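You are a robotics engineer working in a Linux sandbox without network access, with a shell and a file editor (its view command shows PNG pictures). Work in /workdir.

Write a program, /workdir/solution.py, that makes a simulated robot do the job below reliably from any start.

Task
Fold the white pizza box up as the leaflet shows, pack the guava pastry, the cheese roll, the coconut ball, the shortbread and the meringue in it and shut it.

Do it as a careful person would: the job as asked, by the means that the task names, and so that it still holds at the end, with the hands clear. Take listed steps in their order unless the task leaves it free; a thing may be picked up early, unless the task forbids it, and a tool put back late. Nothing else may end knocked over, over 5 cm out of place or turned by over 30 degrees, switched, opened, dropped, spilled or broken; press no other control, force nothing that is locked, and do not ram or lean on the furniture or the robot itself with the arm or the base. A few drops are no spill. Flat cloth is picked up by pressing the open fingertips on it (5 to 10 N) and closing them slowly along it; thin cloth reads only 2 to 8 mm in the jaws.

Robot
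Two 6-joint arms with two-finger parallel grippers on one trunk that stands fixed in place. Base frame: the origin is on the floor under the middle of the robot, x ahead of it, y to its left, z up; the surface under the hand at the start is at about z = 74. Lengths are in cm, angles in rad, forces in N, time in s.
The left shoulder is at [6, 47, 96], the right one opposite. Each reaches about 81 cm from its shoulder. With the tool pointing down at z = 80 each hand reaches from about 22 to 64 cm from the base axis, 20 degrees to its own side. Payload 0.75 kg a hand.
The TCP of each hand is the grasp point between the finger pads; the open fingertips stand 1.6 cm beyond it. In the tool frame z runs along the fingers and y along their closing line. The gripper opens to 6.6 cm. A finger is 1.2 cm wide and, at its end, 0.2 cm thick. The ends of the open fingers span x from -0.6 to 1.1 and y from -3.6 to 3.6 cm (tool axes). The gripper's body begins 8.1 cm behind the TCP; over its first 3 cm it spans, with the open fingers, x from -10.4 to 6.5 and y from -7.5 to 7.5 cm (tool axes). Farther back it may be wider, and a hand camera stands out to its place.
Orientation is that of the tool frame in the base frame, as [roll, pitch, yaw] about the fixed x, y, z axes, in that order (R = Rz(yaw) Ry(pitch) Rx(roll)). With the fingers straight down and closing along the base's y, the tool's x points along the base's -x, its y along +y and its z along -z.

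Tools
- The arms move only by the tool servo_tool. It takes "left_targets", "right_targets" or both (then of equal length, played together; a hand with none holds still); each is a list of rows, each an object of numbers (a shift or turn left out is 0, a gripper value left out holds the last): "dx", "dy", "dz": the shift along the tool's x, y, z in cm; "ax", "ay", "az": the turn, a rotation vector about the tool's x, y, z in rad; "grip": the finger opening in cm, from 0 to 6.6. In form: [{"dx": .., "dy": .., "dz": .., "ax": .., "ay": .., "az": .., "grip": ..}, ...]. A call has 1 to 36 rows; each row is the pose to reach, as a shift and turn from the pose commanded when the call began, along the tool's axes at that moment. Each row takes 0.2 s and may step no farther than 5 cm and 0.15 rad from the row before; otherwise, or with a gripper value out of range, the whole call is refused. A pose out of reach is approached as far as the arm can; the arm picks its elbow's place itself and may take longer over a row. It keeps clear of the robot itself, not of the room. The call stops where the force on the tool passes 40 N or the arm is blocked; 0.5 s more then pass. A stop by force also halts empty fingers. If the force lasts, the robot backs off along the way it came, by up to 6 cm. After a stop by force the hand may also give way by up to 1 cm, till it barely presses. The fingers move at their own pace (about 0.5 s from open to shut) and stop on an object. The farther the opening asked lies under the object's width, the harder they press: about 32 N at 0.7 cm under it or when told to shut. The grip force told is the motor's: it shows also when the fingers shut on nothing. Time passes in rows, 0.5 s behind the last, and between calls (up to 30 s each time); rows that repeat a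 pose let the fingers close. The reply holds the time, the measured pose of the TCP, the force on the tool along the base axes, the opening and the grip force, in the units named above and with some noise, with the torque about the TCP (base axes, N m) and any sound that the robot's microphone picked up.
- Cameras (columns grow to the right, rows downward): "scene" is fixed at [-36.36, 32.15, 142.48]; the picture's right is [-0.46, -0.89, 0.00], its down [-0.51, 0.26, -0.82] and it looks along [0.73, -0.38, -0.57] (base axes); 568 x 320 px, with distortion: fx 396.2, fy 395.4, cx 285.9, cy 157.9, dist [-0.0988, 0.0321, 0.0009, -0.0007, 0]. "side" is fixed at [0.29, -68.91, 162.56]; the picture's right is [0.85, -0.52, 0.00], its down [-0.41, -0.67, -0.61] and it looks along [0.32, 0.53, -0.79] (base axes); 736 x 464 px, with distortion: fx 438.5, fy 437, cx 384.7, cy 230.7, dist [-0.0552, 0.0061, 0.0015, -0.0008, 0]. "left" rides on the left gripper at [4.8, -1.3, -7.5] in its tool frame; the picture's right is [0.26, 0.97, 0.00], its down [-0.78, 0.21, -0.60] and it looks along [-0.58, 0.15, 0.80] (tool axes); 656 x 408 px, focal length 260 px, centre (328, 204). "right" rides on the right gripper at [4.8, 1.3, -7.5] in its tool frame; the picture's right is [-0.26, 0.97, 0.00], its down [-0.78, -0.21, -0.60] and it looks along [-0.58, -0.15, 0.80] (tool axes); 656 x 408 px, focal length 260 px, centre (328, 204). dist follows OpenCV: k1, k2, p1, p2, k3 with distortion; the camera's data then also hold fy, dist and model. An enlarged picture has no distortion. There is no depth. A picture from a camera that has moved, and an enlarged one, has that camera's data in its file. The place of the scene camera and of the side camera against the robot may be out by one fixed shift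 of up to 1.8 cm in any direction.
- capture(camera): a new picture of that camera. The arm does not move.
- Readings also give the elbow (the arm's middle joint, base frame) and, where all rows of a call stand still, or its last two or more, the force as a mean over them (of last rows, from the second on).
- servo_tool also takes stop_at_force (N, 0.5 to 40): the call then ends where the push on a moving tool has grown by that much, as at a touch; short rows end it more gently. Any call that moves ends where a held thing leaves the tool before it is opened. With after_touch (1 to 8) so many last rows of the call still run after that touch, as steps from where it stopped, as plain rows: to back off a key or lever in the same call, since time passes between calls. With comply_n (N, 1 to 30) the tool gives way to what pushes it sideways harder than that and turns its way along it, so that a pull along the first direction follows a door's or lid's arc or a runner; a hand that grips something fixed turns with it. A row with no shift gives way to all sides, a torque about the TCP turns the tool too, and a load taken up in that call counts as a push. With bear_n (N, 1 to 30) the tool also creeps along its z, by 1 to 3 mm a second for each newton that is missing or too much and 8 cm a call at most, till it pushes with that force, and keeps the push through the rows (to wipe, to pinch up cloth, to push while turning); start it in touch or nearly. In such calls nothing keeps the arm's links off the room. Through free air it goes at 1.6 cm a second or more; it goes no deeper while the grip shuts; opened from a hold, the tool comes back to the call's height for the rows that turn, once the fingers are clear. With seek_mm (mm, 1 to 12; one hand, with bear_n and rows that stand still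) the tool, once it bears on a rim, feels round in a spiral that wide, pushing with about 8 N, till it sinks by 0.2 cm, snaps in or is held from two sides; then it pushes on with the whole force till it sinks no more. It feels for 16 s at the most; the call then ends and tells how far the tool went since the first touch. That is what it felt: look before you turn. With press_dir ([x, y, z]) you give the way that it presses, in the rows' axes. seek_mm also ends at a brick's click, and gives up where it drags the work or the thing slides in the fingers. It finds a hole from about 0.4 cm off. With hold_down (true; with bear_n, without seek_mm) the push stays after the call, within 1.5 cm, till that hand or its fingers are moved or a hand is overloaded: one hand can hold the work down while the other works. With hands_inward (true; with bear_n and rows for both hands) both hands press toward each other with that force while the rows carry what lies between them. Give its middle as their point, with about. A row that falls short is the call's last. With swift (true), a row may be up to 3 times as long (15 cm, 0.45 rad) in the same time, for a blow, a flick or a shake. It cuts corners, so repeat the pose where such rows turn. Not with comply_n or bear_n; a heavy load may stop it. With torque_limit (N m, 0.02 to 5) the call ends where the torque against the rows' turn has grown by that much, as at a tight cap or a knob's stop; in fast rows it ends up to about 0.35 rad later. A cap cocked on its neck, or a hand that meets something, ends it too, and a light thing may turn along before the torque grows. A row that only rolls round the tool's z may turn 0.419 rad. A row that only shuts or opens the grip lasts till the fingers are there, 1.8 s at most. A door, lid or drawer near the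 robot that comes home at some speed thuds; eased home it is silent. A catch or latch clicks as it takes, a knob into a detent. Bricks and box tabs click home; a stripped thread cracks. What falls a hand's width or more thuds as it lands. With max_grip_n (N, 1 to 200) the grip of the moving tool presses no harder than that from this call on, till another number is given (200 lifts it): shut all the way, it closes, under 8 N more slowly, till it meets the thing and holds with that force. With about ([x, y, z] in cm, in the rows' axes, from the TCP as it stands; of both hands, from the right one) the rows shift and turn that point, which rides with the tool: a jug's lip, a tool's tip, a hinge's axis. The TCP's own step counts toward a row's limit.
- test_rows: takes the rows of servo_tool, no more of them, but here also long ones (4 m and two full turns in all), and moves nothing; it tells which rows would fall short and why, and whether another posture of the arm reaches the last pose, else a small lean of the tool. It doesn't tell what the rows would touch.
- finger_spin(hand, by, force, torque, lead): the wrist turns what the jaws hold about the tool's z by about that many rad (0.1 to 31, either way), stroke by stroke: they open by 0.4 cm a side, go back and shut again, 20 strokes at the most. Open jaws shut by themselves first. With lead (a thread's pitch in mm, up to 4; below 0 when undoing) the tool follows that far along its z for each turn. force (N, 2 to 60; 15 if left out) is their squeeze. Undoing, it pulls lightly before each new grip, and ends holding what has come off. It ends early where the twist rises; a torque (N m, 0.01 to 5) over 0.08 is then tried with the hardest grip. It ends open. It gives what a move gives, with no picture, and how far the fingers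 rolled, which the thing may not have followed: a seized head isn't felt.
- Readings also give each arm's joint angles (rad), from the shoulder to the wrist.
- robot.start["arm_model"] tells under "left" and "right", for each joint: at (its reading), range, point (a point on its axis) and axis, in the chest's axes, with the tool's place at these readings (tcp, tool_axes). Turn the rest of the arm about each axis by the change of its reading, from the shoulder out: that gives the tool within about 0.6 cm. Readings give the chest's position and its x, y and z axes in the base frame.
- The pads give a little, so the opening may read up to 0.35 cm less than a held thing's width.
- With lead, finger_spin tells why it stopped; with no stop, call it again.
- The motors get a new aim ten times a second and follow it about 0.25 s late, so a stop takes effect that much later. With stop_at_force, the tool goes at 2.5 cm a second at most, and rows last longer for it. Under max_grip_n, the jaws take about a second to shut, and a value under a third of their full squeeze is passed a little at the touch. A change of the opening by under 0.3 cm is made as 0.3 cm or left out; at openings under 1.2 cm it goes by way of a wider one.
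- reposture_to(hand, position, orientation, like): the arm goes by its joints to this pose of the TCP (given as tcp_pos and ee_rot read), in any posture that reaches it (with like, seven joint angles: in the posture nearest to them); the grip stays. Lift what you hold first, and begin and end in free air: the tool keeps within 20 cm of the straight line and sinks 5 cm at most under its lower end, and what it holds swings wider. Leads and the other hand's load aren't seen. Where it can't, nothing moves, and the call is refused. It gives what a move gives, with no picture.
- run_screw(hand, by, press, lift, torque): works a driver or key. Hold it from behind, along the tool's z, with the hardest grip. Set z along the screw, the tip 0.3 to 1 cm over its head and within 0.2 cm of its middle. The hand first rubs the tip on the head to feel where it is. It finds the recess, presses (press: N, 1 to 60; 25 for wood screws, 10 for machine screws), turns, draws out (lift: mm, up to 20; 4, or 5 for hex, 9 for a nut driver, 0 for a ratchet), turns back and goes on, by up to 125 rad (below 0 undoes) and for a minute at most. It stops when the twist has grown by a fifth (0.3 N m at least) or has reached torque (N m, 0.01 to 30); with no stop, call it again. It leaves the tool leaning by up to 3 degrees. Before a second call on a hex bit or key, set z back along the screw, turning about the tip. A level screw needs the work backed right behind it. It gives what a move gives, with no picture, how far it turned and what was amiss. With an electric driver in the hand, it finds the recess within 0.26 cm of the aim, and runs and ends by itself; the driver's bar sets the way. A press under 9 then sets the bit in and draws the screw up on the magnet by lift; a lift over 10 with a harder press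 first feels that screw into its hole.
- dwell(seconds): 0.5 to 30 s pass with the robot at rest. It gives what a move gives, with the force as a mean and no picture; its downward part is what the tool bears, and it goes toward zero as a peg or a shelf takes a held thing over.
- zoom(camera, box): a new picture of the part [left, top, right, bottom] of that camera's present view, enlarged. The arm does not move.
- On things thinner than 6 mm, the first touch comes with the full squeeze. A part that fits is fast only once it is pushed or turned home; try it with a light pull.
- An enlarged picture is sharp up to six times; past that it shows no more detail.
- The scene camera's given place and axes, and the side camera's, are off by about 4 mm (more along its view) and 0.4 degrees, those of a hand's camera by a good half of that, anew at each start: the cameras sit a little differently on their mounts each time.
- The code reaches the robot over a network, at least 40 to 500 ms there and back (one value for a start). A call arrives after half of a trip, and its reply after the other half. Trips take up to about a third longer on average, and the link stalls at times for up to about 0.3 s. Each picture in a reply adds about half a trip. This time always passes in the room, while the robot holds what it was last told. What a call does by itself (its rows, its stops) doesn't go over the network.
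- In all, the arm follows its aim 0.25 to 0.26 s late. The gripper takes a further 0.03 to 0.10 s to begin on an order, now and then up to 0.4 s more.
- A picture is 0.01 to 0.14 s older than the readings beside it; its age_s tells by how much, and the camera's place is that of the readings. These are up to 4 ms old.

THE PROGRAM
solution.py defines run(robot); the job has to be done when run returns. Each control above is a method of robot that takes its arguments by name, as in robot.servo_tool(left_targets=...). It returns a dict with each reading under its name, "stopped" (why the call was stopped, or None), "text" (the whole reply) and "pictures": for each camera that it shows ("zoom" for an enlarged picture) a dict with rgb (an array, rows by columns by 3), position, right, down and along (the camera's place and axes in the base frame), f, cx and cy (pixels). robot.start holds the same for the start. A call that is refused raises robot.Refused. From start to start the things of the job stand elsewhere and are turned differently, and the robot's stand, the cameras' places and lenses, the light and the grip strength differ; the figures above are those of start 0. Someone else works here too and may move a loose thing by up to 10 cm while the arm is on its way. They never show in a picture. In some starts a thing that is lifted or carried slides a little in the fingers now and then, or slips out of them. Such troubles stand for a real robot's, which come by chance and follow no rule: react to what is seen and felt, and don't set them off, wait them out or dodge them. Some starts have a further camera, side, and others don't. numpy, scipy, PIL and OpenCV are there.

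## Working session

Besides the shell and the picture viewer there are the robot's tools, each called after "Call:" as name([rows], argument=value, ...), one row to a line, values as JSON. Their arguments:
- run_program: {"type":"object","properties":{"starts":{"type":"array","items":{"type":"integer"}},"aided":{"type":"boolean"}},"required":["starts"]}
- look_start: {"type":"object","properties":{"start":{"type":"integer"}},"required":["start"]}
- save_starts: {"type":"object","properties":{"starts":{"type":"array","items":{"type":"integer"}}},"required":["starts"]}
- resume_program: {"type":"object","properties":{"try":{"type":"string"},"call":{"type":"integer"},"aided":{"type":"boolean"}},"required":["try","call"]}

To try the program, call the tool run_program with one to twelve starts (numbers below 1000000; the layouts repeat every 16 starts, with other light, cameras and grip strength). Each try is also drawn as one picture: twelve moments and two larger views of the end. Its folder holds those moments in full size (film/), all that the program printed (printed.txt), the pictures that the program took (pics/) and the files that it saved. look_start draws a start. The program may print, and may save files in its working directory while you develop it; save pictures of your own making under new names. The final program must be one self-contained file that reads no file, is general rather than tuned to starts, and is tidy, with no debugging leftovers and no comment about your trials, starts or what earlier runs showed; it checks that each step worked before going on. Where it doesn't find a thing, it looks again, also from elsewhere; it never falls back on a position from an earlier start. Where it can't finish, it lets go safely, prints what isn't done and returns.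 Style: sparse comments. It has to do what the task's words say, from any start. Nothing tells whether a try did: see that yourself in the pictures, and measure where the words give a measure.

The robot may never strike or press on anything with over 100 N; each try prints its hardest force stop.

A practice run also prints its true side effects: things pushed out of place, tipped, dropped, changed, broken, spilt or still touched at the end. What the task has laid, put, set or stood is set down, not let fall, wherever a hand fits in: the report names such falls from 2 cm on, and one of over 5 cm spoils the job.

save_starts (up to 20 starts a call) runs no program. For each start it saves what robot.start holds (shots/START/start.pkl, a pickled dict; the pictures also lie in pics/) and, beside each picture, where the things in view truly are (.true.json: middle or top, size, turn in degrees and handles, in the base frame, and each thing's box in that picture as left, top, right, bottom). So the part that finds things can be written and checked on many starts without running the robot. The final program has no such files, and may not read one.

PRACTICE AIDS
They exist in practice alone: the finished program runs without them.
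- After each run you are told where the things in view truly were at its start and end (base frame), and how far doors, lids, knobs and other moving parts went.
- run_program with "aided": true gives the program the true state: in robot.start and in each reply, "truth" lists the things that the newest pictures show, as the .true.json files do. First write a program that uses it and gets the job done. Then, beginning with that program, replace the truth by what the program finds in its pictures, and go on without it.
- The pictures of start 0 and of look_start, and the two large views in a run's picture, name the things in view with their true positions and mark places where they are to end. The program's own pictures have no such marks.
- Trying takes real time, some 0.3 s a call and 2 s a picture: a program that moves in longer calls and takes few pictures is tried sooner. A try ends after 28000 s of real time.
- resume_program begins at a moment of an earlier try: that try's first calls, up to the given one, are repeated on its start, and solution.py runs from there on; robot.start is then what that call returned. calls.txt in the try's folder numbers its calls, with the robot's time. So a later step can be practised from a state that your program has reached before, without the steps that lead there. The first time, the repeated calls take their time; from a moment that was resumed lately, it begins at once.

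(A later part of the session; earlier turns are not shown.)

Call:
run_program(starts=[3,5,8,2], aided=true)

```text
start 3: the program ran to its end; ended at 56 s after 24 calls; force stops 0; side effects: pastry box lid is still touched; pastry box left dust is still touched; picture: runs/039_start3/film.png
truly, at the start (base frame, cm): white pizza box middle [34.3, -25.3, 74.1], turned -166.0 degrees; guava pastry middle [36.3, 13.4, 75.4], turned -40.0 degrees; white pizza box inside top [34.3, -25.4, 74.3], turned -166.0 degrees; cheese roll middle [42.9, 8.1, 75.5], turned -40.0 degrees; coconut ball middle [42.4, 19.6, 75.8], turned -45.0 degrees; shortbread middle [50.5, 15.9, 75.3], turned -45.0 degrees; meringue middle [48.5, 25.8, 75.9], turned -43.0 degrees; white pizza box front wall middle [31.4, -13.5, 74.1], turned to -0.0 degrees (shut 90.0, open 0.0); white pizza box left front ear middle [44.5, -10.1, 74.1], turned to -0.0 degrees (shut 90.0, open 0.0); white pizza box wall top middle [30.7, -10.9, 74.1], turned to -0.0 degrees (shut 90.0, open 0.0); white pizza box left side middle [47.4, -22.0, 74.1], turned to 0.0 degrees (shut 90.0, open 0.0); white pizza box inner wall middle [30.1, -8.3, 74.1], turned to 0.0 degrees (shut 90.0, open 0.0); baking sheet middle [45.4, 16.7, 74.4], turned -44.0 degrees; white pizza box back wall middle [37.1, -37.0, 74.1], turned to -0.0 degrees (shut 90.0, open 0.0); white pizza box right front ear middle [18.2, -16.6, 74.1], turned to -0.0 degrees (shut 90.0, open 0.0); white pizza box left back ear middle [50.3, -33.7, 74.1], turned to 0.0 degrees (shut 90.0, open 0.0)
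truly, at the end (base frame, cm): white pizza box middle [33.3, -25.3, 74.2], turned -167.0 degrees; guava pastry middle [36.3, 13.4, 75.4], turned -40.0 degrees; white pizza box inside top [33.3, -25.5, 74.3], turned -167.0 degrees; cheese roll middle [42.9, 8.1, 75.5], turned -40.0 degrees; coconut ball middle [42.4, 19.6, 75.8], turned -45.0 degrees; shortbread middle [50.5, 15.9, 75.3], turned -45.0 degrees; meringue middle [48.5, 25.8, 75.9], turned -43.0 degrees; white pizza box left lid wing middle [51.0, -45.9, 74.2], turned to 1.0 degrees (shut 90.0, open 0.0); white pizza box lid middle [38.6, -48.4, 74.1], turned to 0.1 degrees (shut 90.0, open 0.0); white pizza box left back ear middle [49.2, -34.0, 74.2], turned to 0.3 degrees (shut 90.0, open 0.0); white pizza box lid flap middle [41.1, -59.2, 74.1], turned to 0.1 degrees (shut 90.0, open 0.0); white pizza box back wall middle [36.0, -37.1, 74.2], turned to -0.1 degrees (shut 90.0, open 0.0); leaflet middle [67.1, -29.3, 87.3], turned -92.0 degrees; white pizza box right lid wing middle [26.4, -51.5, 74.2], turned to 0.0 degrees (shut 90.0, open 0.0); white pizza box left side middle [46.5, -22.3, 74.2], turned to 0.1 degrees (shut 90.0, open 0.0); white pizza box right back ear middle [22.8, -40.1, 74.2], turned to 0.0 degrees (shut 90.0, open 0.0)
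truly, parts that move: white pizza box front wall turns from 90 (shut) to 0 (open) degrees: -0 at the start, -0 to 0.2 on the way, 0.2 at the end; white pizza box left front ear turns from 90 (shut) to 0 (open) degrees: -0 at the start, -0 to -0 on the way, 0 at the end; white pizza box wall top turns from 90 (shut) to 0 (open) degrees: -0 at the start, -0 to -0 on the way, 0 at the end; white pizza box left side turns from 90 (shut) to 0 (open) degrees: 0 at the start, 0 to 0.9 on the way, 0.1 at the end; white pizza box inner wall turns from 90 (shut) to 0 (open) degrees: 0 at the start, 0 to 0 on the way, 0 at the end; white pizza box back wall turns from 90 (shut) to 0 (open) degrees: -0 at the start, -0.1 to 0.1 on the way, -0.1 at the end; white pizza box right front ear turns from 90 (shut) to 0 (open) degrees: -0 at the start, -0 to -0 on the way, -0 at the end; white pizza box left back ear turns from 90 (shut) to 0 (open) degrees: 0 at the start, 0 to 0.3 on the way, 0.3 at the end

start 5: the program ran to its end; ended at 59 s after 24 calls; force stops 0; side effects: pastry box lid is still touched; pastry box left dust is still touched; picture: runs/039_start5/film.png
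truly, at the start (base frame, cm): white pizza box middle [37.7, -28.2, 74.1], turned -170.0 degrees; guava pastry middle [42.3, 21.3, 75.4], turned -165.0 degrees; white pizza box inside top [37.7, -28.4, 74.3], turned -170.0 degrees; cheese roll middle [34.2, 18.8, 75.5], turned -165.0 degrees; coconut ball middle [43.9, 12.7, 75.8], turned -170.0 degrees; shortbread middle [36.2, 8.2, 75.3], turned -170.0 degrees; meringue middle [45.5, 4.2, 75.9], turned -168.0 degrees; white pizza box front wall middle [35.7, -16.3, 74.1], turned to -0.0 degrees (shut 90.0, open 0.0); white pizza box wall top middle [35.2, -13.6, 74.1], turned to -0.0 degrees (shut 90.0, open 0.0); white pizza box inner wall middle [34.8, -11.0, 74.1], turned to 0.0 degrees (shut 90.0, open 0.0); white pizza box left front ear middle [49.0, -13.9, 74.1], turned to -0.0 degrees (shut 90.0, open 0.0); white pizza box left side middle [51.1, -26.0, 74.1], turned to 0.0 degrees (shut 90.0, open 0.0); white pizza box right front ear middle [22.3, -18.4, 74.1], turned to -0.0 degrees (shut 90.0, open 0.0); white pizza box right side middle [24.3, -30.5, 74.1], turned to 0.0 degrees (shut 90.0, open 0.0); baking sheet middle [39.8, 11.9, 74.4], turned -169.0 degrees; white pizza box back wall middle [39.7, -40.1, 74.1], turned to -0.0 degrees (shut 90.0, open 0.0)
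truly, at the end (base frame, cm): white pizza box middle [37.2, -28.2, 74.2], turned -171.0 degrees; guava pastry middle [42.3, 21.3, 75.4], turned -165.0 degrees; white pizza box inside top [37.2, -28.4, 74.3], turned -171.0 degrees; cheese roll middle [34.2, 18.8, 75.5], turned -165.0 degrees; coconut ball middle [43.9, 12.7, 75.8], turned -170.0 degrees; shortbread middle [36.2, 8.2, 75.3], turned -170.0 degrees; meringue middle [45.5, 4.2, 75.9], turned -168.0 degrees; white pizza box left lid wing middle [53.5, -49.9, 74.2], turned to 0.9 degrees (shut 90.0, open 0.0); white pizza box lid middle [41.0, -51.6, 74.1], turned to 0.1 degrees (shut 90.0, open 0.0); white pizza box left back ear middle [52.5, -37.9, 74.3], turned to 0.2 degrees (shut 90.0, open 0.0); white pizza box lid flap middle [42.8, -62.5, 74.1], turned to 0.1 degrees (shut 90.0, open 0.0); white pizza box back wall middle [39.2, -40.2, 74.1], turned to -0.1 degrees (shut 90.0, open 0.0); leaflet middle [68.3, -38.7, 87.3], turned -83.0 degrees; white pizza box right lid wing middle [28.6, -53.9, 74.1], turned to 0.0 degrees (shut 90.0, open 0.0); white pizza box left side middle [50.6, -26.1, 74.3], turned to 3.2 degrees (shut 90.0, open 0.0); white pizza box right back ear middle [25.8, -42.3, 74.2], turned to 0.1 degrees (shut 90.0, open 0.0)
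truly, parts that move: white pizza box front wall turns from 90 (shut) to 0 (open) degrees: -0 at the start, -0 to 0.2 on the way, 0.2 at the end; white pizza box wall top turns from 90 (shut) to 0 (open) degrees: -0 at the start, -0 to -0 on the way, -0 at the end; white pizza box inner wall turns from 90 (shut) to 0 (open) degrees: 0 at the start, 0 to 0 on the way, -0 at the end; white pizza box left front ear turns from 90 (shut) to 0 (open) degrees: -0 at the start, -0 to -0 on the way, 0 at the end; white pizza box left side turns from 90 (shut) to 0 (open) degrees: 0 at the start, 0 to 3.2 on the way, 3.2 at the end; white pizza box right front ear turns from 90 (shut) to 0 (open) degrees: -0 at the start, -0 to -0 on the way, -0 at the end; white pizza box right side turns from 90 (shut) to 0 (open) degrees: 0 at the start, 0 to 0 on the way, 0 at the end; white pizza box back wall turns from 90 (shut) to 0 (open) degrees: -0 at the start, -0.1 to 0.1 on the way, -0.1 at the end

start 8: the program ran to its end; ended at 66 s after 29 calls; force stops 0; side effects: pastry box lid is still touched; pastry box left dust is still touched; picture: runs/039_start8/film.png
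truly, at the start (base frame, cm): white pizza box middle [43.4, -13.2, 74.1], turned -178.0 degrees; guava pastry middle [43.5, 31.8, 75.4], turned 164.0 degrees; white pizza box inside top [43.4, -13.4, 74.3], turned -178.0 degrees; cheese roll middle [35.3, 33.9, 75.5], turned 164.0 degrees; coconut ball middle [40.5, 23.6, 75.8], turned 159.0 degrees; shortbread middle [31.5, 23.7, 75.3], turned 159.0 degrees; meringue middle [37.4, 15.5, 75.9], turned 161.0 degrees; white pizza box right front ear middle [29.4, -1.5, 74.1], turned to -0.0 degrees (shut 90.0, open 0.0); white pizza box front wall middle [43.0, -1.1, 74.1], turned to -0.0 degrees (shut 90.0, open 0.0); white pizza box right side middle [29.9, -13.7, 74.1], turned to 0.0 degrees (shut 90.0, open 0.0); white pizza box wall top middle [42.9, 1.6, 74.1], turned to -0.0 degrees (shut 90.0, open 0.0); white pizza box inner wall middle [42.8, 4.3, 74.1], turned to 0.0 degrees (shut 90.0, open 0.0); white pizza box right back ear middle [30.3, -25.7, 74.1], turned to 0.0 degrees (shut 90.0, open 0.0); white pizza box back wall middle [43.9, -25.3, 74.1], turned to -0.0 degrees (shut 90.0, open 0.0); white pizza box left front ear middle [56.5, -0.5, 74.1], turned to -0.0 degrees (shut 90.0, open 0.0); white pizza box left side middle [57.0, -12.7, 74.1], turned to 0.0 degrees (shut 90.0, open 0.0)
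truly, at the end (base frame, cm): white pizza box middle [42.4, -29.4, 74.2], turned -178.0 degrees; guava pastry middle [43.5, 31.8, 75.4], turned 164.0 degrees; white pizza box inside top [42.4, -29.5, 74.3], turned -178.0 degrees; cheese roll middle [35.3, 33.9, 75.5], turned 164.0 degrees; coconut ball middle [40.5, 23.6, 75.8], turned 159.0 degrees; shortbread middle [31.5, 23.7, 75.3], turned 159.0 degrees; meringue middle [37.4, 15.5, 75.9], turned 161.0 degrees; white pizza box left lid wing middle [55.7, -52.9, 74.1], turned to 0.1 degrees (shut 90.0, open 0.0); white pizza box lid middle [43.1, -53.0, 74.1], turned to 0.1 degrees (shut 90.0, open 0.0); white pizza box left back ear middle [56.3, -41.0, 74.2], turned to 0.3 degrees (shut 90.0, open 0.0); white pizza box lid flap middle [43.4, -64.1, 74.1], turned to 0.1 degrees (shut 90.0, open 0.0); white pizza box back wall middle [42.7, -41.4, 74.2], turned to -0.1 degrees (shut 90.0, open 0.0); white pizza box left side middle [55.9, -29.0, 74.2], turned to 0.1 degrees (shut 90.0, open 0.0); white pizza box right lid wing middle [30.5, -53.7, 74.2], turned to 0.0 degrees (shut 90.0, open 0.0); white pizza box right back ear middle [29.2, -41.8, 74.2], turned to 0.2 degrees (shut 90.0, open 0.0); baking sheet middle [36.5, 25.1, 74.4], turned 159.0 degrees
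truly, parts that move: white pizza box right front ear turns from 90 (shut) to 0 (open) degrees: -0 at the start, -0 to -0 on the way, -0 at the end; white pizza box front wall turns from 90 (shut) to 0 (open) degrees: -0 at the start, -0 to 0.1 on the way, 0.1 at the end; white pizza box right side turns from 90 (shut) to 0 (open) degrees: 0 at the start, 0 to 0.1 on the way, 0.1 at the end; white pizza box wall top turns from 90 (shut) to 0 (open) degrees: -0 at the start, -0 to -0 on the way, -0 at the end; white pizza box inner wall turns from 90 (shut) to 0 (open) degrees: 0 at the start, 0 to 0 on the way, -0 at the end; white pizza box right back ear turns from 90 (shut) to 0 (open) degrees: 0 at the start, 0 to 0.2 on the way, 0.2 at the end; white pizza box back wall turns from 90 (shut) to 0 (open) degrees: -0 at the start, -0.1 to 0.1 on the way, -0.1 at the end; white pizza box left front ear turns from 90 (shut) to 0 (open) degrees: -0 at the start, -0 to 0.1 on the way, 0.1 at the end

start 2: the program ran to its end; ended at 119 s after 56 calls; force stops 0; side effects: none; picture: runs/039_start2/film.png
truly, at the start (base frame, cm): white pizza box middle [33.9, -20.3, 74.1], turned -173.0 degrees; guava pastry middle [49.7, 5.0, 75.4], turned 72.0 degrees; white pizza box inside top [33.9, -20.4, 74.3], turned -173.0 degrees; cheese roll middle [52.1, 13.1, 75.5], turned 72.0 degrees; coconut ball middle [41.6, 8.4, 75.8], turned 67.0 degrees; shortbread middle [42.0, 17.3, 75.3], turned 67.0 degrees; meringue middle [33.6, 11.7, 75.9], turned 69.0 degrees; white pizza box front wall middle [32.5, -8.3, 74.1], turned to -0.0 degrees (shut 90.0, open 0.0); white pizza box wall top middle [32.2, -5.6, 74.1], turned to -0.0 degrees (shut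 90.0, open 0.0); baking sheet middle [43.2, 12.2, 74.4], turned 67.0 degrees; white pizza box inner wall middle [31.9, -2.9, 74.1], turned to 0.0 degrees (shut 90.0, open 0.0); white pizza box right side middle [20.4, -21.8, 74.1], turned to 0.0 degrees (shut 90.0, open 0.0); white pizza box right front ear middle [19.0, -9.7, 74.1], turned to -0.0 degrees (shut 90.0, open 0.0); white pizza box left side middle [47.4, -18.7, 74.1], turned to 0.0 degrees (shut 90.0, open 0.0); white pizza box left front ear middle [46.0, -6.6, 74.1], turned to -0.0 degrees (shut 90.0, open 0.0); white pizza box back wall middle [35.3, -32.3, 74.1], turned to -0.0 degrees (shut 90.0, open 0.0)
truly, at the end (base frame, cm): white pizza box middle [33.9, -19.8, 74.2], turned -178.0 degrees; guava pastry middle [49.7, 5.0, 75.4], turned 72.0 degrees; white pizza box inside top [33.9, -20.0, 74.3], turned -178.0 degrees; cheese roll middle [52.1, 13.1, 75.5], turned 72.0 degrees; coconut ball middle [41.6, 8.4, 75.8], turned 67.0 degrees; shortbread middle [42.0, 17.3, 75.3], turned 67.0 degrees; meringue middle [33.6, 11.7, 75.9], turned 69.0 degrees; white pizza box inner wall middle [33.2, -2.4, 74.5], turned to 4.2 degrees (shut 90.0, open 0.0); white pizza box wall top middle [33.3, -5.0, 74.2], turned to 3.5 degrees (shut 90.0, open 0.0); white pizza box front wall middle [33.4, -7.8, 74.2], turned to -0.3 degrees (shut 90.0, open 0.0); white pizza box left front ear middle [46.9, -7.1, 74.8], turned to 0.1 degrees (shut 90.0, open 0.0); white pizza box right front ear middle [19.9, -8.1, 74.2], turned to 0.2 degrees (shut 90.0, open 0.0); baking sheet middle [43.2, 12.2, 74.4], turned 67.0 degrees; white pizza box left side middle [47.4, -19.3, 74.8], turned to 16.2 degrees (shut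 90.0, open 0.0); white pizza box right side middle [20.3, -20.4, 74.2], turned to 0.3 degrees (shut 90.0, open 0.0); white pizza box back wall middle [34.3, -31.9, 74.2], turned to 0.0 degrees (shut 90.0, open 0.0)
truly, parts that move: white pizza box front wall turns from 90 (shut) to 0 (open) degrees: -0 at the start, -0.3 to 0.3 on the way, -0.3 at the end; white pizza box wall top turns from 90 (shut) to 0 (open) degrees: -0 at the start, -0 to 18.4 on the way, 3.5 at the end; white pizza box inner wall turns from 90 (shut) to 0 (open) degrees: 0 at the start, -0.4 to 20.5 on the way, 4.2 at the end; white pizza box right side turns from 90 (shut) to 0 (open) degrees: 0 at the start, 0 to 0.3 on the way, 0.3 at the end; white pizza box right front ear turns from 90 (shut) to 0 (open) degrees: -0 at the start, -0 to 0.2 on the way, 0.2 at the end; white pizza box left side turns from 90 (shut) to 0 (open) degrees: 0 at the start, 0 to 16.2 on the way, 16.2 at the end; white pizza box left front ear turns from 90 (shut) to 0 (open) degrees: -0 at the start, -0 to 0.1 on the way, 0.1 at the end; white pizza box back wall turns from 90 (shut) to 0 (open) degrees: -0 at the start, -0.2 to 0.1 on the way, 0 at the end
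```

```bash
cd /workdir; cat runs/038_start3/log.txt | cut -c1-260 | tail -70; ls runs/038_start3
```

```text
begin 10:23:53
regrasp   #252 t621 r (4.0 9.8 0.2) (4.0 3.6 0.2) e(-0.0 0.1 -0.1) F(-3 -0 20) w6.24/1 box(33.9 -19.8 -7.0 0.0 0.0) inner=24 fear+=90 front=88 top=98 fear-=90 side-=91 side+=92 bear-=62 bear+=65
poke 140  #253 t623 l (-5.6 6.5 1.8) (-5.6 6.5 1.8) e(-0.1 0.5 -0.8) F(-4 4 5) w0.00/25 box(33.9 -19.8 -7.0 0.0 0.0) inner=42 fear+=90 fear-=90 front=88 top=98 side-=91 side+=92 bear-=62 bear+=65
closing   #254 t625 r (4.4 9.6 0.6) (4.3 6.4 0.6) e(0.0 0.0 0.0) F(1 2 -0) w3.21/3 box(34.0 -19.8 -9.0 0.1 0.0) inner=56 front=89 fear+=90 fear-=90 top=97 side-=91 side+=92 bear-=62 stopped in row 7 (right hand): the held thing left the tool; the commanded pos
left off  #255 t627 l (-8.4 9.3 10.6) (-8.4 9.3 10.6) e(-0.3 -0.1 0.1) F(4 -12 -3) w0.00/26 box(34.1 -19.9 -8.0 0.1 0.0) inner=56 front=89 fear+=90 top=98 fear-=90 side+=92 side-=91 bear+=65 bear-=62
sq 5      #256 t629 r (4.0 9.7 0.8) (4.0 7.1 0.6) e(0.0 0.1 0.1) F(5 5 -1) w2.57/30 box(34.6 -20.1 -3.0 0.2 1.0) inner=64 front=89 fear+=90 top=95 fear-=90 side+=91 side-=91 bear+=65
sq 8      #257 t630 r (4.1 9.8 1.1) (4.1 7.3 0.7) e(0.1 -0.1 0.2) F(3 3 2) w2.57/29 box(34.7 -20.0 -3.0 0.3 1.0) inner=72 front=90 fear+=90 top=88 fear-=91 side+=89 side-=89 bear+=65
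sq 2      #258 t632 r (4.1 9.9 0.9) (4.1 8.2 0.8) e(0.1 0.4 0.3) F(0 -1 3) w1.76/13 box(35.2 -20.1 0.0 0.3 1.0) inner=92 front=89 fear+=90 top=77 fear-=90 side+=89 side-=89 bear+=65
sq 5      #259 t634 r (3.8 9.7 0.5) (3.8 8.8 0.4) e(-0.2 0.2 -0.1) F(3 4 -4) w0.92/10 box(35.0 -20.4 1.0 0.1 0.0) front=90 inner=103 fear+=90 top=77 fear-=90 side+=89 side-=89 bear+=65
squeezed  #260 t636 r (3.9 9.8 0.7) (3.9 9.0 0.7) e(-0.1 0.1 0.1) F(-3 -5 1) w0.84/33 box(35.2 -20.2 1.0 0.2 1.0) front=90 inner=103 fear+=90 top=77 fear-=90 side+=89 side-=89 bear+=65
eased     #261 t638 r (4.1 10.1 1.1) (4.1 8.8 1.0) e(0.1 0.1 0.3) F(-5 -5 3) w1.35/0 box(35.2 -20.2 1.0 0.1 0.0) inner=97 front=90 fear+=90 top=82 fear-=90 side+=89 side-=89 bear+=65 heard: click, click
free      #262 t640 r (3.8 12.7 10.0) (3.8 6.2 10.0) e(-0.2 -0.0 -0.3) F(1 1 -3) w6.59/0 box(35.2 -20.2 1.0 0.1 0.0) top=82 inner=97 fear-=90 front=90 fear+=90 side-=89 side+=89 bear-=62 bear+=65
end 10:24:55 62 cpu 1
calls.txt
ck_252.pkl
ck_253.pkl
ck_254.pkl
ck_255.pkl
ck_256.pkl
ck_257.pkl
ck_258.pkl
ck_259.pkl
ck_260.pkl
ck_261.pkl
ck_262.pkl
film
film.png
log.txt
pics
printed.txt
solution.py
```

```bash
cd /workdir; cat solution.py; wc -l dev/*.py
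```

```text
import sys; sys.path[:0]=['/workdir/dev','/workdir/exp']
from tracing import *
from roll import *
import pry4
def run(robot):
    if robot.start['clock']<1:
        return guard(pry4.Test(Counted(robot)).go)
    g=restore(robot,'037_start3','251',traced(Roller))
    def go():
        B=g.box(); S=Stance(B,(GRASP,9.65),(0,1)); left,right=g.arms['left'],g.arms['right']
        g.expect('top',60,3); g.expect('inner',0,3); d=2.6
        def hold(depth,tilt,front=85,**more): return S(depth,tilt,min(WIDE,span([('front',front),('top',70)],depth,tilt)-0.1),**more)
        g.move('right',[hold(d,47,lift=0.4)]+[hold(*p,83,lift=0.5) for p in((3.7,42),(4.7,32),(5.6,18),(6.0,6),(6.1,0))]+[hold(6.1,0,down=15)],1.5,0.09); g.note('regrasp')
        g.move('left',[g.poke(B,f,force=5) for f in(130,138)],0.6); g.note('poke 140','left')
        g.move('right',[hold(k,0,89,lift=0.35) for k in(6.1,5.3,4.5,3.8,3.3)],0.6,max_grip_n=200); g.note('closing')
        T=left.pose(left.aim); g.move('left',[(T@frame(p=[0,0,-by]),0) for by in(1,9)]); g.note('left off','left')
        for k in range(14):
            w=right.opening
            if w<1.05: break
            t=(5,8,2)[k%3]
            g.move('right',[S(w-0.3,t,w,lift=0.2,grip=max(0,w-1.0))]*3,0.6); g.note(f'sq {t}')
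        g.move('right',[S(0.75,5,right.opening,lift=0.3,grip=0)]*5); g.note('squeezed')
        g.move('right',[S(1.0,3,right.opening+.5,lift=0.4)]*3); g.note('eased')
        g.move('right',[S(1.2,0,2,lift=0.8),S(2,0,3.5,lift=1),S(3.5,0,6.6,lift=1),S(3.5,0,6.6,lift=10)],2); g.note('free')
        g.park('left')
        g.hop('right',B@frame(upright(-90,25,-90),(0,-2,10)),WIDE,11); g.picture('right')
    guard(go)
   20 dev/an1.py
   38 dev/an2.py
   19 dev/an3.py
    9 dev/an4.py
  116 dev/arm.py
   29 dev/base0.py
  112 dev/dbg.py
   42 dev/fingerfit.py
   37 dev/fit0.py
  218 dev/fold.py
  243 dev/hands.py
   20 dev/lay.py
  192 dev/model.py
  298 dev/rig.py
  100 dev/roll.py
   49 dev/scene.py
   16 dev/sheet.py
  143 dev/sim.py
   23 dev/tracing.py
   29 dev/util.py
 1753 total
```

```bash
cd /workdir; cat dev/model.py dev/arm.py
```

```text
import numpy as np
import cv2
from scipy.spatial.transform import Rotation as Rot

THICK = 0.28
UP = np.array([0.0, 0.0, 1.0])


def rv(v):
    return Rot.from_rotvec(v).as_matrix()


def rvec(R):
    return Rot.from_matrix(R).as_rotvec()


def frame(R=np.eye(3), p=(0, 0, 0)):
    T = np.eye(4)
    T[:3, :3], T[:3, 3] = R, p
    return T


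def apply(T, P):
    return np.asarray(P, float) @ T[:3, :3].T + T[:3, 3]


def turn_about(point, vec):
    R = rv(vec)
    return frame(R, np.asarray(point, float) - R @ np.asarray(point, float))


def both(half):
    return half + [(-x, y) for x, y in half[::-1]]


def make_panels():
    """name: (parent, point on the crease, way the panel lies from it, flat outline)"""
    p = {
        'base': (None, (0, 0), (0, 1), both([(11.15, -9.65), (11.15, 9.65)])),
        'front': ('base', (0, 9.65), (0, 1), both([(11.25, 9.65), (11.25, 14.45)])),
        'top': ('front', (0, 14.45), (0, 1), both([(10.87, 14.45), (10.85, 15.14)])),
        'inner': ('top', (0, 15.14), (0, 1), both([(10.85, 15.14), (10.55, 19.72)])),
        'back': ('base', (0, -9.65), (0, -1), both([(11.15, -14.45), (11.15, -9.65)])),
        'lid': ('back', (0, -14.45), (0, -1), both([(10.7, -32.78), (10.7, -14.45)])),
        'flap': ('lid', (0, -32.78), (0, -1), both([(9.03, -36.9), (10.22, -32.78)])),
    }
    wing = [(10.7, -32.22), (14.7, -30.7), (14.7, -19.55), (13.95, -18.0), (13.1, -16.75),
            (12.25, -15.85), (11.45, -15.3), (10.7, -15.12)]
    front_ear = [(11.45, 9.32), (15.73, 9.32), (15.73, 13.27), (14.7, 15.3), (11.45, 15.3)]
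    back_ear = [(11.45, -14.95), (14.75, -14.95), (15.73, -12.95), (15.73, -9.32), (11.45, -9.32)]
    side = [(11.15, -9.38), (15.95, -9.38), (15.95, 9.38), (11.15, 9.38)]
    for s, n in ((1, '+'), (-1, '-')):
        def put(poly):
            return [(s * x, y) for x, y in poly[::s]]
        p['side' + n] = ('base', (s * 11.15, 0), (s, 0), put(side))
        p['fear' + n] = ('side' + n, (s * 13.6, 9.32), (0, 1), put(front_ear))
        p['bear' + n] = ('side' + n, (s * 13.6, -9.32), (0, -1), put(back_ear))
        p['wing' + n] = ('lid', (s * 10.65, -23.6), (s, 0), put(wing))
    return p


PANELS = make_panels()
SLOTS = [[(s * x, y) for x, y in [(4.34, 8.75), (4.34, 9.2), (7.96, 9.2), (7.96, 8.75)][::s]]
         for s in (1, -1)]


def panel_frames(folds):
    """Where each panel's flat coordinates lie in the box frame, for folds in degrees."""
    F = {'base': frame(p=(0, 0, THICK / 2))}
    for name, (parent, point, way, _) in PANELS.items():
        if parent:
            axis = np.array([way[1], -way[0], 0.0]) * np.radians(folds.get(name, 0.0))
            F[name] = F[parent] @ turn_about((*point, 0), axis)
    return F


def make_prisms():
    out = {}
    for name, (_, _, _, poly) in PANELS.items():
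        a = np.array(poly)
        d = np.roll(a, -1, 0) - a
        n = np.c_[d[:, 1], -d[:, 0], 0 * d[:, 0]] / np.linalg.norm(d, axis=1)[:, None]
        out[name] = (np.vstack([UP, -UP, n]), np.r_[THICK / 2, THICK / 2, (n[:, :2] * a).sum(1)])
    return out


PRISMS = make_prisms()


def cast(F, eye, rays):
    """Depth, panel number and face normal where each ray meets the box."""
    depth = np.full(len(rays), np.inf)
    which = np.full(len(rays), -1)
    face = np.zeros(len(rays), int)
    normal = np.zeros((len(rays), 3))
    for k, (name, (n, d)) in enumerate(PRISMS.items()):
        n = n @ F[name][:3, :3].T
        gap = d + n @ (F[name][:3, 3] - eye)
        rate = rays @ n.T
        t = gap / np.where(abs(rate) < 1e-9, 1e-9, rate)
        entry = np.where(rate < 0, t, -np.inf)
        near, far = entry.max(1), np.where(rate >= 0, t, np.inf).min(1)
        hit = (near < far) & (near > 0) & (near < depth)
        depth[hit], which[hit], face[hit] = near[hit], k, entry.argmax(1)[hit]
        normal[hit] = n[face[hit]]
    return depth, which, face, normal


def make_samples(step=0.45):
    names, pts, outs, slot = [], [], [], []
    polys = [(n, v[3], False) for n, v in PANELS.items()] + [('base', s, True) for s in SLOTS]
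    for name, poly, is_slot in polys:
        a = np.array(poly)
        for p, q in zip(a, np.roll(a, -1, 0)):
            length = np.linalg.norm(q - p)
            n = max(1, int(length / step))
            for u in (np.arange(n) + 0.5) / n:
                names.append(name)
                pts.append([*(p + u * (q - p)), 0])
                outs.append([(q - p)[1] / length, -(q - p)[0] / length, 0])
                slot.append(is_slot)
    index = np.array([list(PANELS).index(n) for n in names])
    return index, np.array(pts), np.array(outs), np.array(slot)


S_PANEL, S_POINT, S_OUT, S_SLOT = make_samples()


class View:
    """A picture with its camera; pose is the camera's frame (right, down, along)."""

    def __init__(self, pic):
        self.rgb = np.asarray(pic['rgb'])
        self.h, self.w = self.rgb.shape[:2]
        self.K = np.array([[pic['f'], 0, pic['cx'] - 0.5],
                           [0, pic.get('fy', pic['f']), pic['cy'] - 0.5], [0, 0, 1.0]])
        self.dist = np.array(pic['dist'] if pic.get('dist') is not None else np.zeros(5), float)
        axes = np.c_[pic['right'], pic['down'], pic['along']]
        self.pose = frame(Rot.from_matrix(axes).as_matrix(), pic['position'])

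    def project(self, pose, P):
        Q = (np.asarray(P, float) - pose[:3, 3]) @ pose[:3, :3]
        z = np.maximum(Q[..., 2], 1e-3)
        x, y = Q[..., 0] / z, Q[..., 1] / z
        k1, k2, p1, p2, k3 = self.dist
        r = np.minimum(x * x + y * y, 2.0)
        g = 1 + r * (k1 + r * (k2 + r * k3))
        x, y = x * g + 2 * p1 * x * y + p2 * (r + 2 * x * x), y * g + p1 * (r + 2 * y * y) + 2 * p2 * x * y
        return np.stack([self.K[0, 2] + self.K[0, 0] * x, self.K[1, 2] + self.K[1, 1] * y], -1)

    def rays(self, pose, uv):
        xy = cv2.undistortPoints(np.asarray(uv, float).reshape(-1, 1, 2), self.K, self.dist)[:, 0]
        d = np.c_[xy, np.ones(len(xy))] @ pose[:3, :3].T
        return d / np.linalg.norm(d, axis=1)[:, None]

    def inside(self, uv, margin=2):
        return ((uv[..., 0] >= margin) & (uv[..., 0] < self.w - 1 - margin)
                & (uv[..., 1] >= margin) & (uv[..., 1] < self.h - 1 - margin))


def place_samples(F, index, local):
    M = np.array([F[n] for n in PANELS])[index]
    return np.einsum('nij,nj->ni', M[:, :3, :3], local) + M[:, :3, 3]


def visible_edges(view, pose, folds):
    """Edge points of the faces that the camera sees: panel, flat place, pixel, normal, kind."""
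    F = panel_frames(folds)
    eye = pose[:3, 3]
    facing = np.array([np.sign((eye - F[n][:3, 3]) @ F[n][:3, 2]) for n in PANELS])
    local = S_POINT + np.outer(facing[S_PANEL], UP) * THICK / 2
    P = place_samples(F, S_PANEL, local)
    uv = view.project(pose, P)
    along = view.project(pose, place_samples(F, S_PANEL, local + 0.05 * np.cross(UP, S_OUT))) - uv
    out = view.project(pose, place_samples(F, S_PANEL, local + 0.05 * S_OUT)) - uv
    n = np.c_[along[:, 1], -along[:, 0]] / (np.linalg.norm(along, axis=1)[:, None] + 1e-9)
    n *= np.sign((n * out).sum(1))[:, None]
    keep = np.flatnonzero(view.inside(uv) & ((P - eye) @ pose[:3, 2] > 2))
    if not len(keep):
        return S_PANEL[keep], local[keep], uv[keep], n[keep], keep
    _, which, face, normal = cast(F, eye, view.rays(pose, uv[keep] - 1.2 * n[keep]))
    d1, _, face1, normal1 = cast(F, eye, view.rays(pose, uv[keep] + 1.2 * n[keep]))
    d2, _, _, _ = cast(F, eye, view.rays(pose, uv[keep] + (2 + view.K[0, 0] * THICK / np.linalg.norm(P[keep] - eye, axis=1))[:, None] * n[keep]))
    own = (which == S_PANEL[keep]) & (face < 2)
    behind = d1 - np.linalg.norm(P[keep] - eye, axis=1)
    free = np.isinf(d1) | ((face1 >= 2) & np.isinf(d2)) | S_SLOT[keep]
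    step = (behind > 1.0) | (face1 >= 2)
    bend = (normal * normal1).sum(1) < 0.8
    kind = np.where(free, 0, np.where(step, 1, np.where(bend, 2, -1)))
    ok = own & (kind >= 0)
    keep = keep[ok]
    return S_PANEL[keep], local[keep], uv[keep], n[keep], kind[ok]
from model import *

TABLE = 74.0
TIP = np.array([0.3, 0.0, 1.6])
DOWN = np.diag([-1.0, 1.0, -1.0])
JOINTS = [0, 1, 3, 4, 5, 6]
STIFFNESS = 100 * np.array([74.0, 230, 222, 47, 170, 10])
MOUNT = {'left': frame(rv([-0.543, -0.418, 1.264]), [4.76, -1.258, -7.504]),
         'right': frame(rv([-0.448, -0.582, 1.760]), [4.775, 1.262, -7.464])}


def inv(T):
    return frame(T[:3, :3].T, -T[:3, :3].T @ T[:3, 3])


def gap(A, B):
    """Shift and turn that take pose A to pose B, in the outer frame's axes."""
    return np.r_[B[:3, 3] - A[:3, 3], rvec(B[:3, :3] @ A[:3, :3].T)]


def nudge(T, d):
    return frame(rv(d[3:]) @ T[:3, :3], T[:3, 3] + d[:3])


class Arm:
    """Kinematics of one arm. Poses are those of the point between the fingertips."""

    def __init__(self, side, start):
        m = start['arm_model'][side]
        chest = frame(np.array(start['chest axes']).T, start['chest position'])
        self.side = side
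        self.at = np.array(m['at'])[JOINTS]
        self.range = np.array(m['range'])[JOINTS]
        self.point = apply(chest, np.array(m['point'])[JOINTS])
        self.axis = np.array(m['axis'])[JOINTS] @ chest[:3, :3].T
        self.axis /= np.linalg.norm(self.axis, axis=1)[:, None]
        self.cross = [np.cross(np.eye(3), a) for a in self.axis]
        self.home = chest @ frame(Rot.from_matrix(np.array(m['tool_axes']).T).as_matrix(), m['tcp'])
        self.cal = np.zeros(15)
        self.band = np.radians([0.2, 0.55, 0.5, 0.25, 0.2, 0.35])
        self.bias = np.zeros(6)
        self.doubt = np.tile(np.diag(np.radians([0.4, 0.15]) ** 2), (6, 1, 1))
        self.read(start)
        self.settle()
        self.grip = self.opening

    def settle(self):
        """Take the reading as the command, as the robot does after a stop."""
        self.aim, self.sent = self.q.copy(), self.chain(self.q)[0]
        self.way, self.push, self.led = np.zeros(6), np.zeros(6), np.zeros(6)
        self.doubt[:, 0, 0] += np.radians(0.4) ** 2

    def lead(self, q, push):
        """How far the joints' commands must lie ahead for a force and torque at the tips."""
        if not push.any():
            return np.zeros(6)
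        T, J, _ = self.chain(q)
        return J.T @ np.r_[push[:3], push[3:] + np.cross(T[:3, :3] @ TIP, push[:3])] / STIFFNESS

    def chain(self, q):
        R, p = np.eye(3), np.zeros(3)
        axes, points = np.zeros((6, 3)), np.zeros((6, 3))
        for i, a in enumerate(q - self.at):
            axes[i], points[i] = R @ self.axis[i], R @ self.point[i] + p
            K = self.cross[i]
            R = R @ (np.eye(3) + np.sin(a) * K + (1 - np.cos(a)) * K @ K)
            p = points[i] - R @ self.point[i]
        T = frame(R, p) @ self.home
        return T, np.vstack([np.cross(axes, T[:3, 3] - points).T, axes.T]), points

    def invert(self, T, q, steps=12):
        for _ in range(steps):
            now, J, _ = self.chain(q)
            e = gap(now, T) * [1, 1, 1, 20, 20, 20]
            if e @ e < 1e-5:
                break
            J = J * np.array([1, 1, 1, 20, 20, 20])[:, None]
            step = np.linalg.solve(J.T @ J + 0.05 * np.eye(6), J.T @ e)
            q = q + step / max(1.0, abs(step).max() / 0.4)
        return q, np.linalg.norm(e)

    def read(self, reply):
        s = self.side
        T = frame(Rot.from_euler('xyz', reply[s + '_ee_rot']).as_matrix(), reply[s + '_tcp_pos'])
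        joints = np.array(reply[s + '_joint angles'])[JOINTS]
        self.q = (joints + self.invert(T, joints)[0]) / 2
        self.opening = reply[s + '_opening']
        self.force = np.array(reply[s + '_wrist_force'])

    def tool(self, q, cal=None):
        cal = self.cal if cal is None else cal
        return frame(p=cal[12:]) @ self.chain(q + cal[:6])[0]

    def camera(self, cal=None):
        cal = self.cal if cal is None else cal
        return self.tool(self.q, cal) @ nudge(MOUNT[self.side], np.r_[cal[6:9], cal[9:12]])

    def pose(self, q=None):
        return self.tool(self.q if q is None else q) @ frame(p=TIP)

    def solve(self, T, q, steps=12):
        q, miss = self.invert(frame(p=-self.cal[12:]) @ T @ frame(p=-TIP), q + self.cal[:6], steps)
        return q - self.cal[:6], miss

    def allows(self, q):
        return bool((q > self.range[:, 0] + 0.04).all() and (q < self.range[:, 1] - 0.04).all() and q[2] > 0.36 and q[4] > 0.17)

    def posture(self, T):
        """Joint angles for a pose with the elbow up and the wrist not flipped, or None."""
        wrist = T[:3, 3] - 21.6 * T[:3, 2] - self.point[1]
        swing = np.arctan2(wrist[1], wrist[0]) * np.sign(self.axis[0][2])
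        q = np.array([swing, 0.3, 1.3, 0.0, 1.5, 0.0])
        q[5] = rvec(self.pose(q)[:3, :3].T @ T[:3, :3])[2]
        q, miss = self.solve(T, q, 40)
        q[5] = (q[5] + np.pi) % (2 * np.pi) - np.pi
        return q if miss < 0.1 and self.allows(q) else None
```

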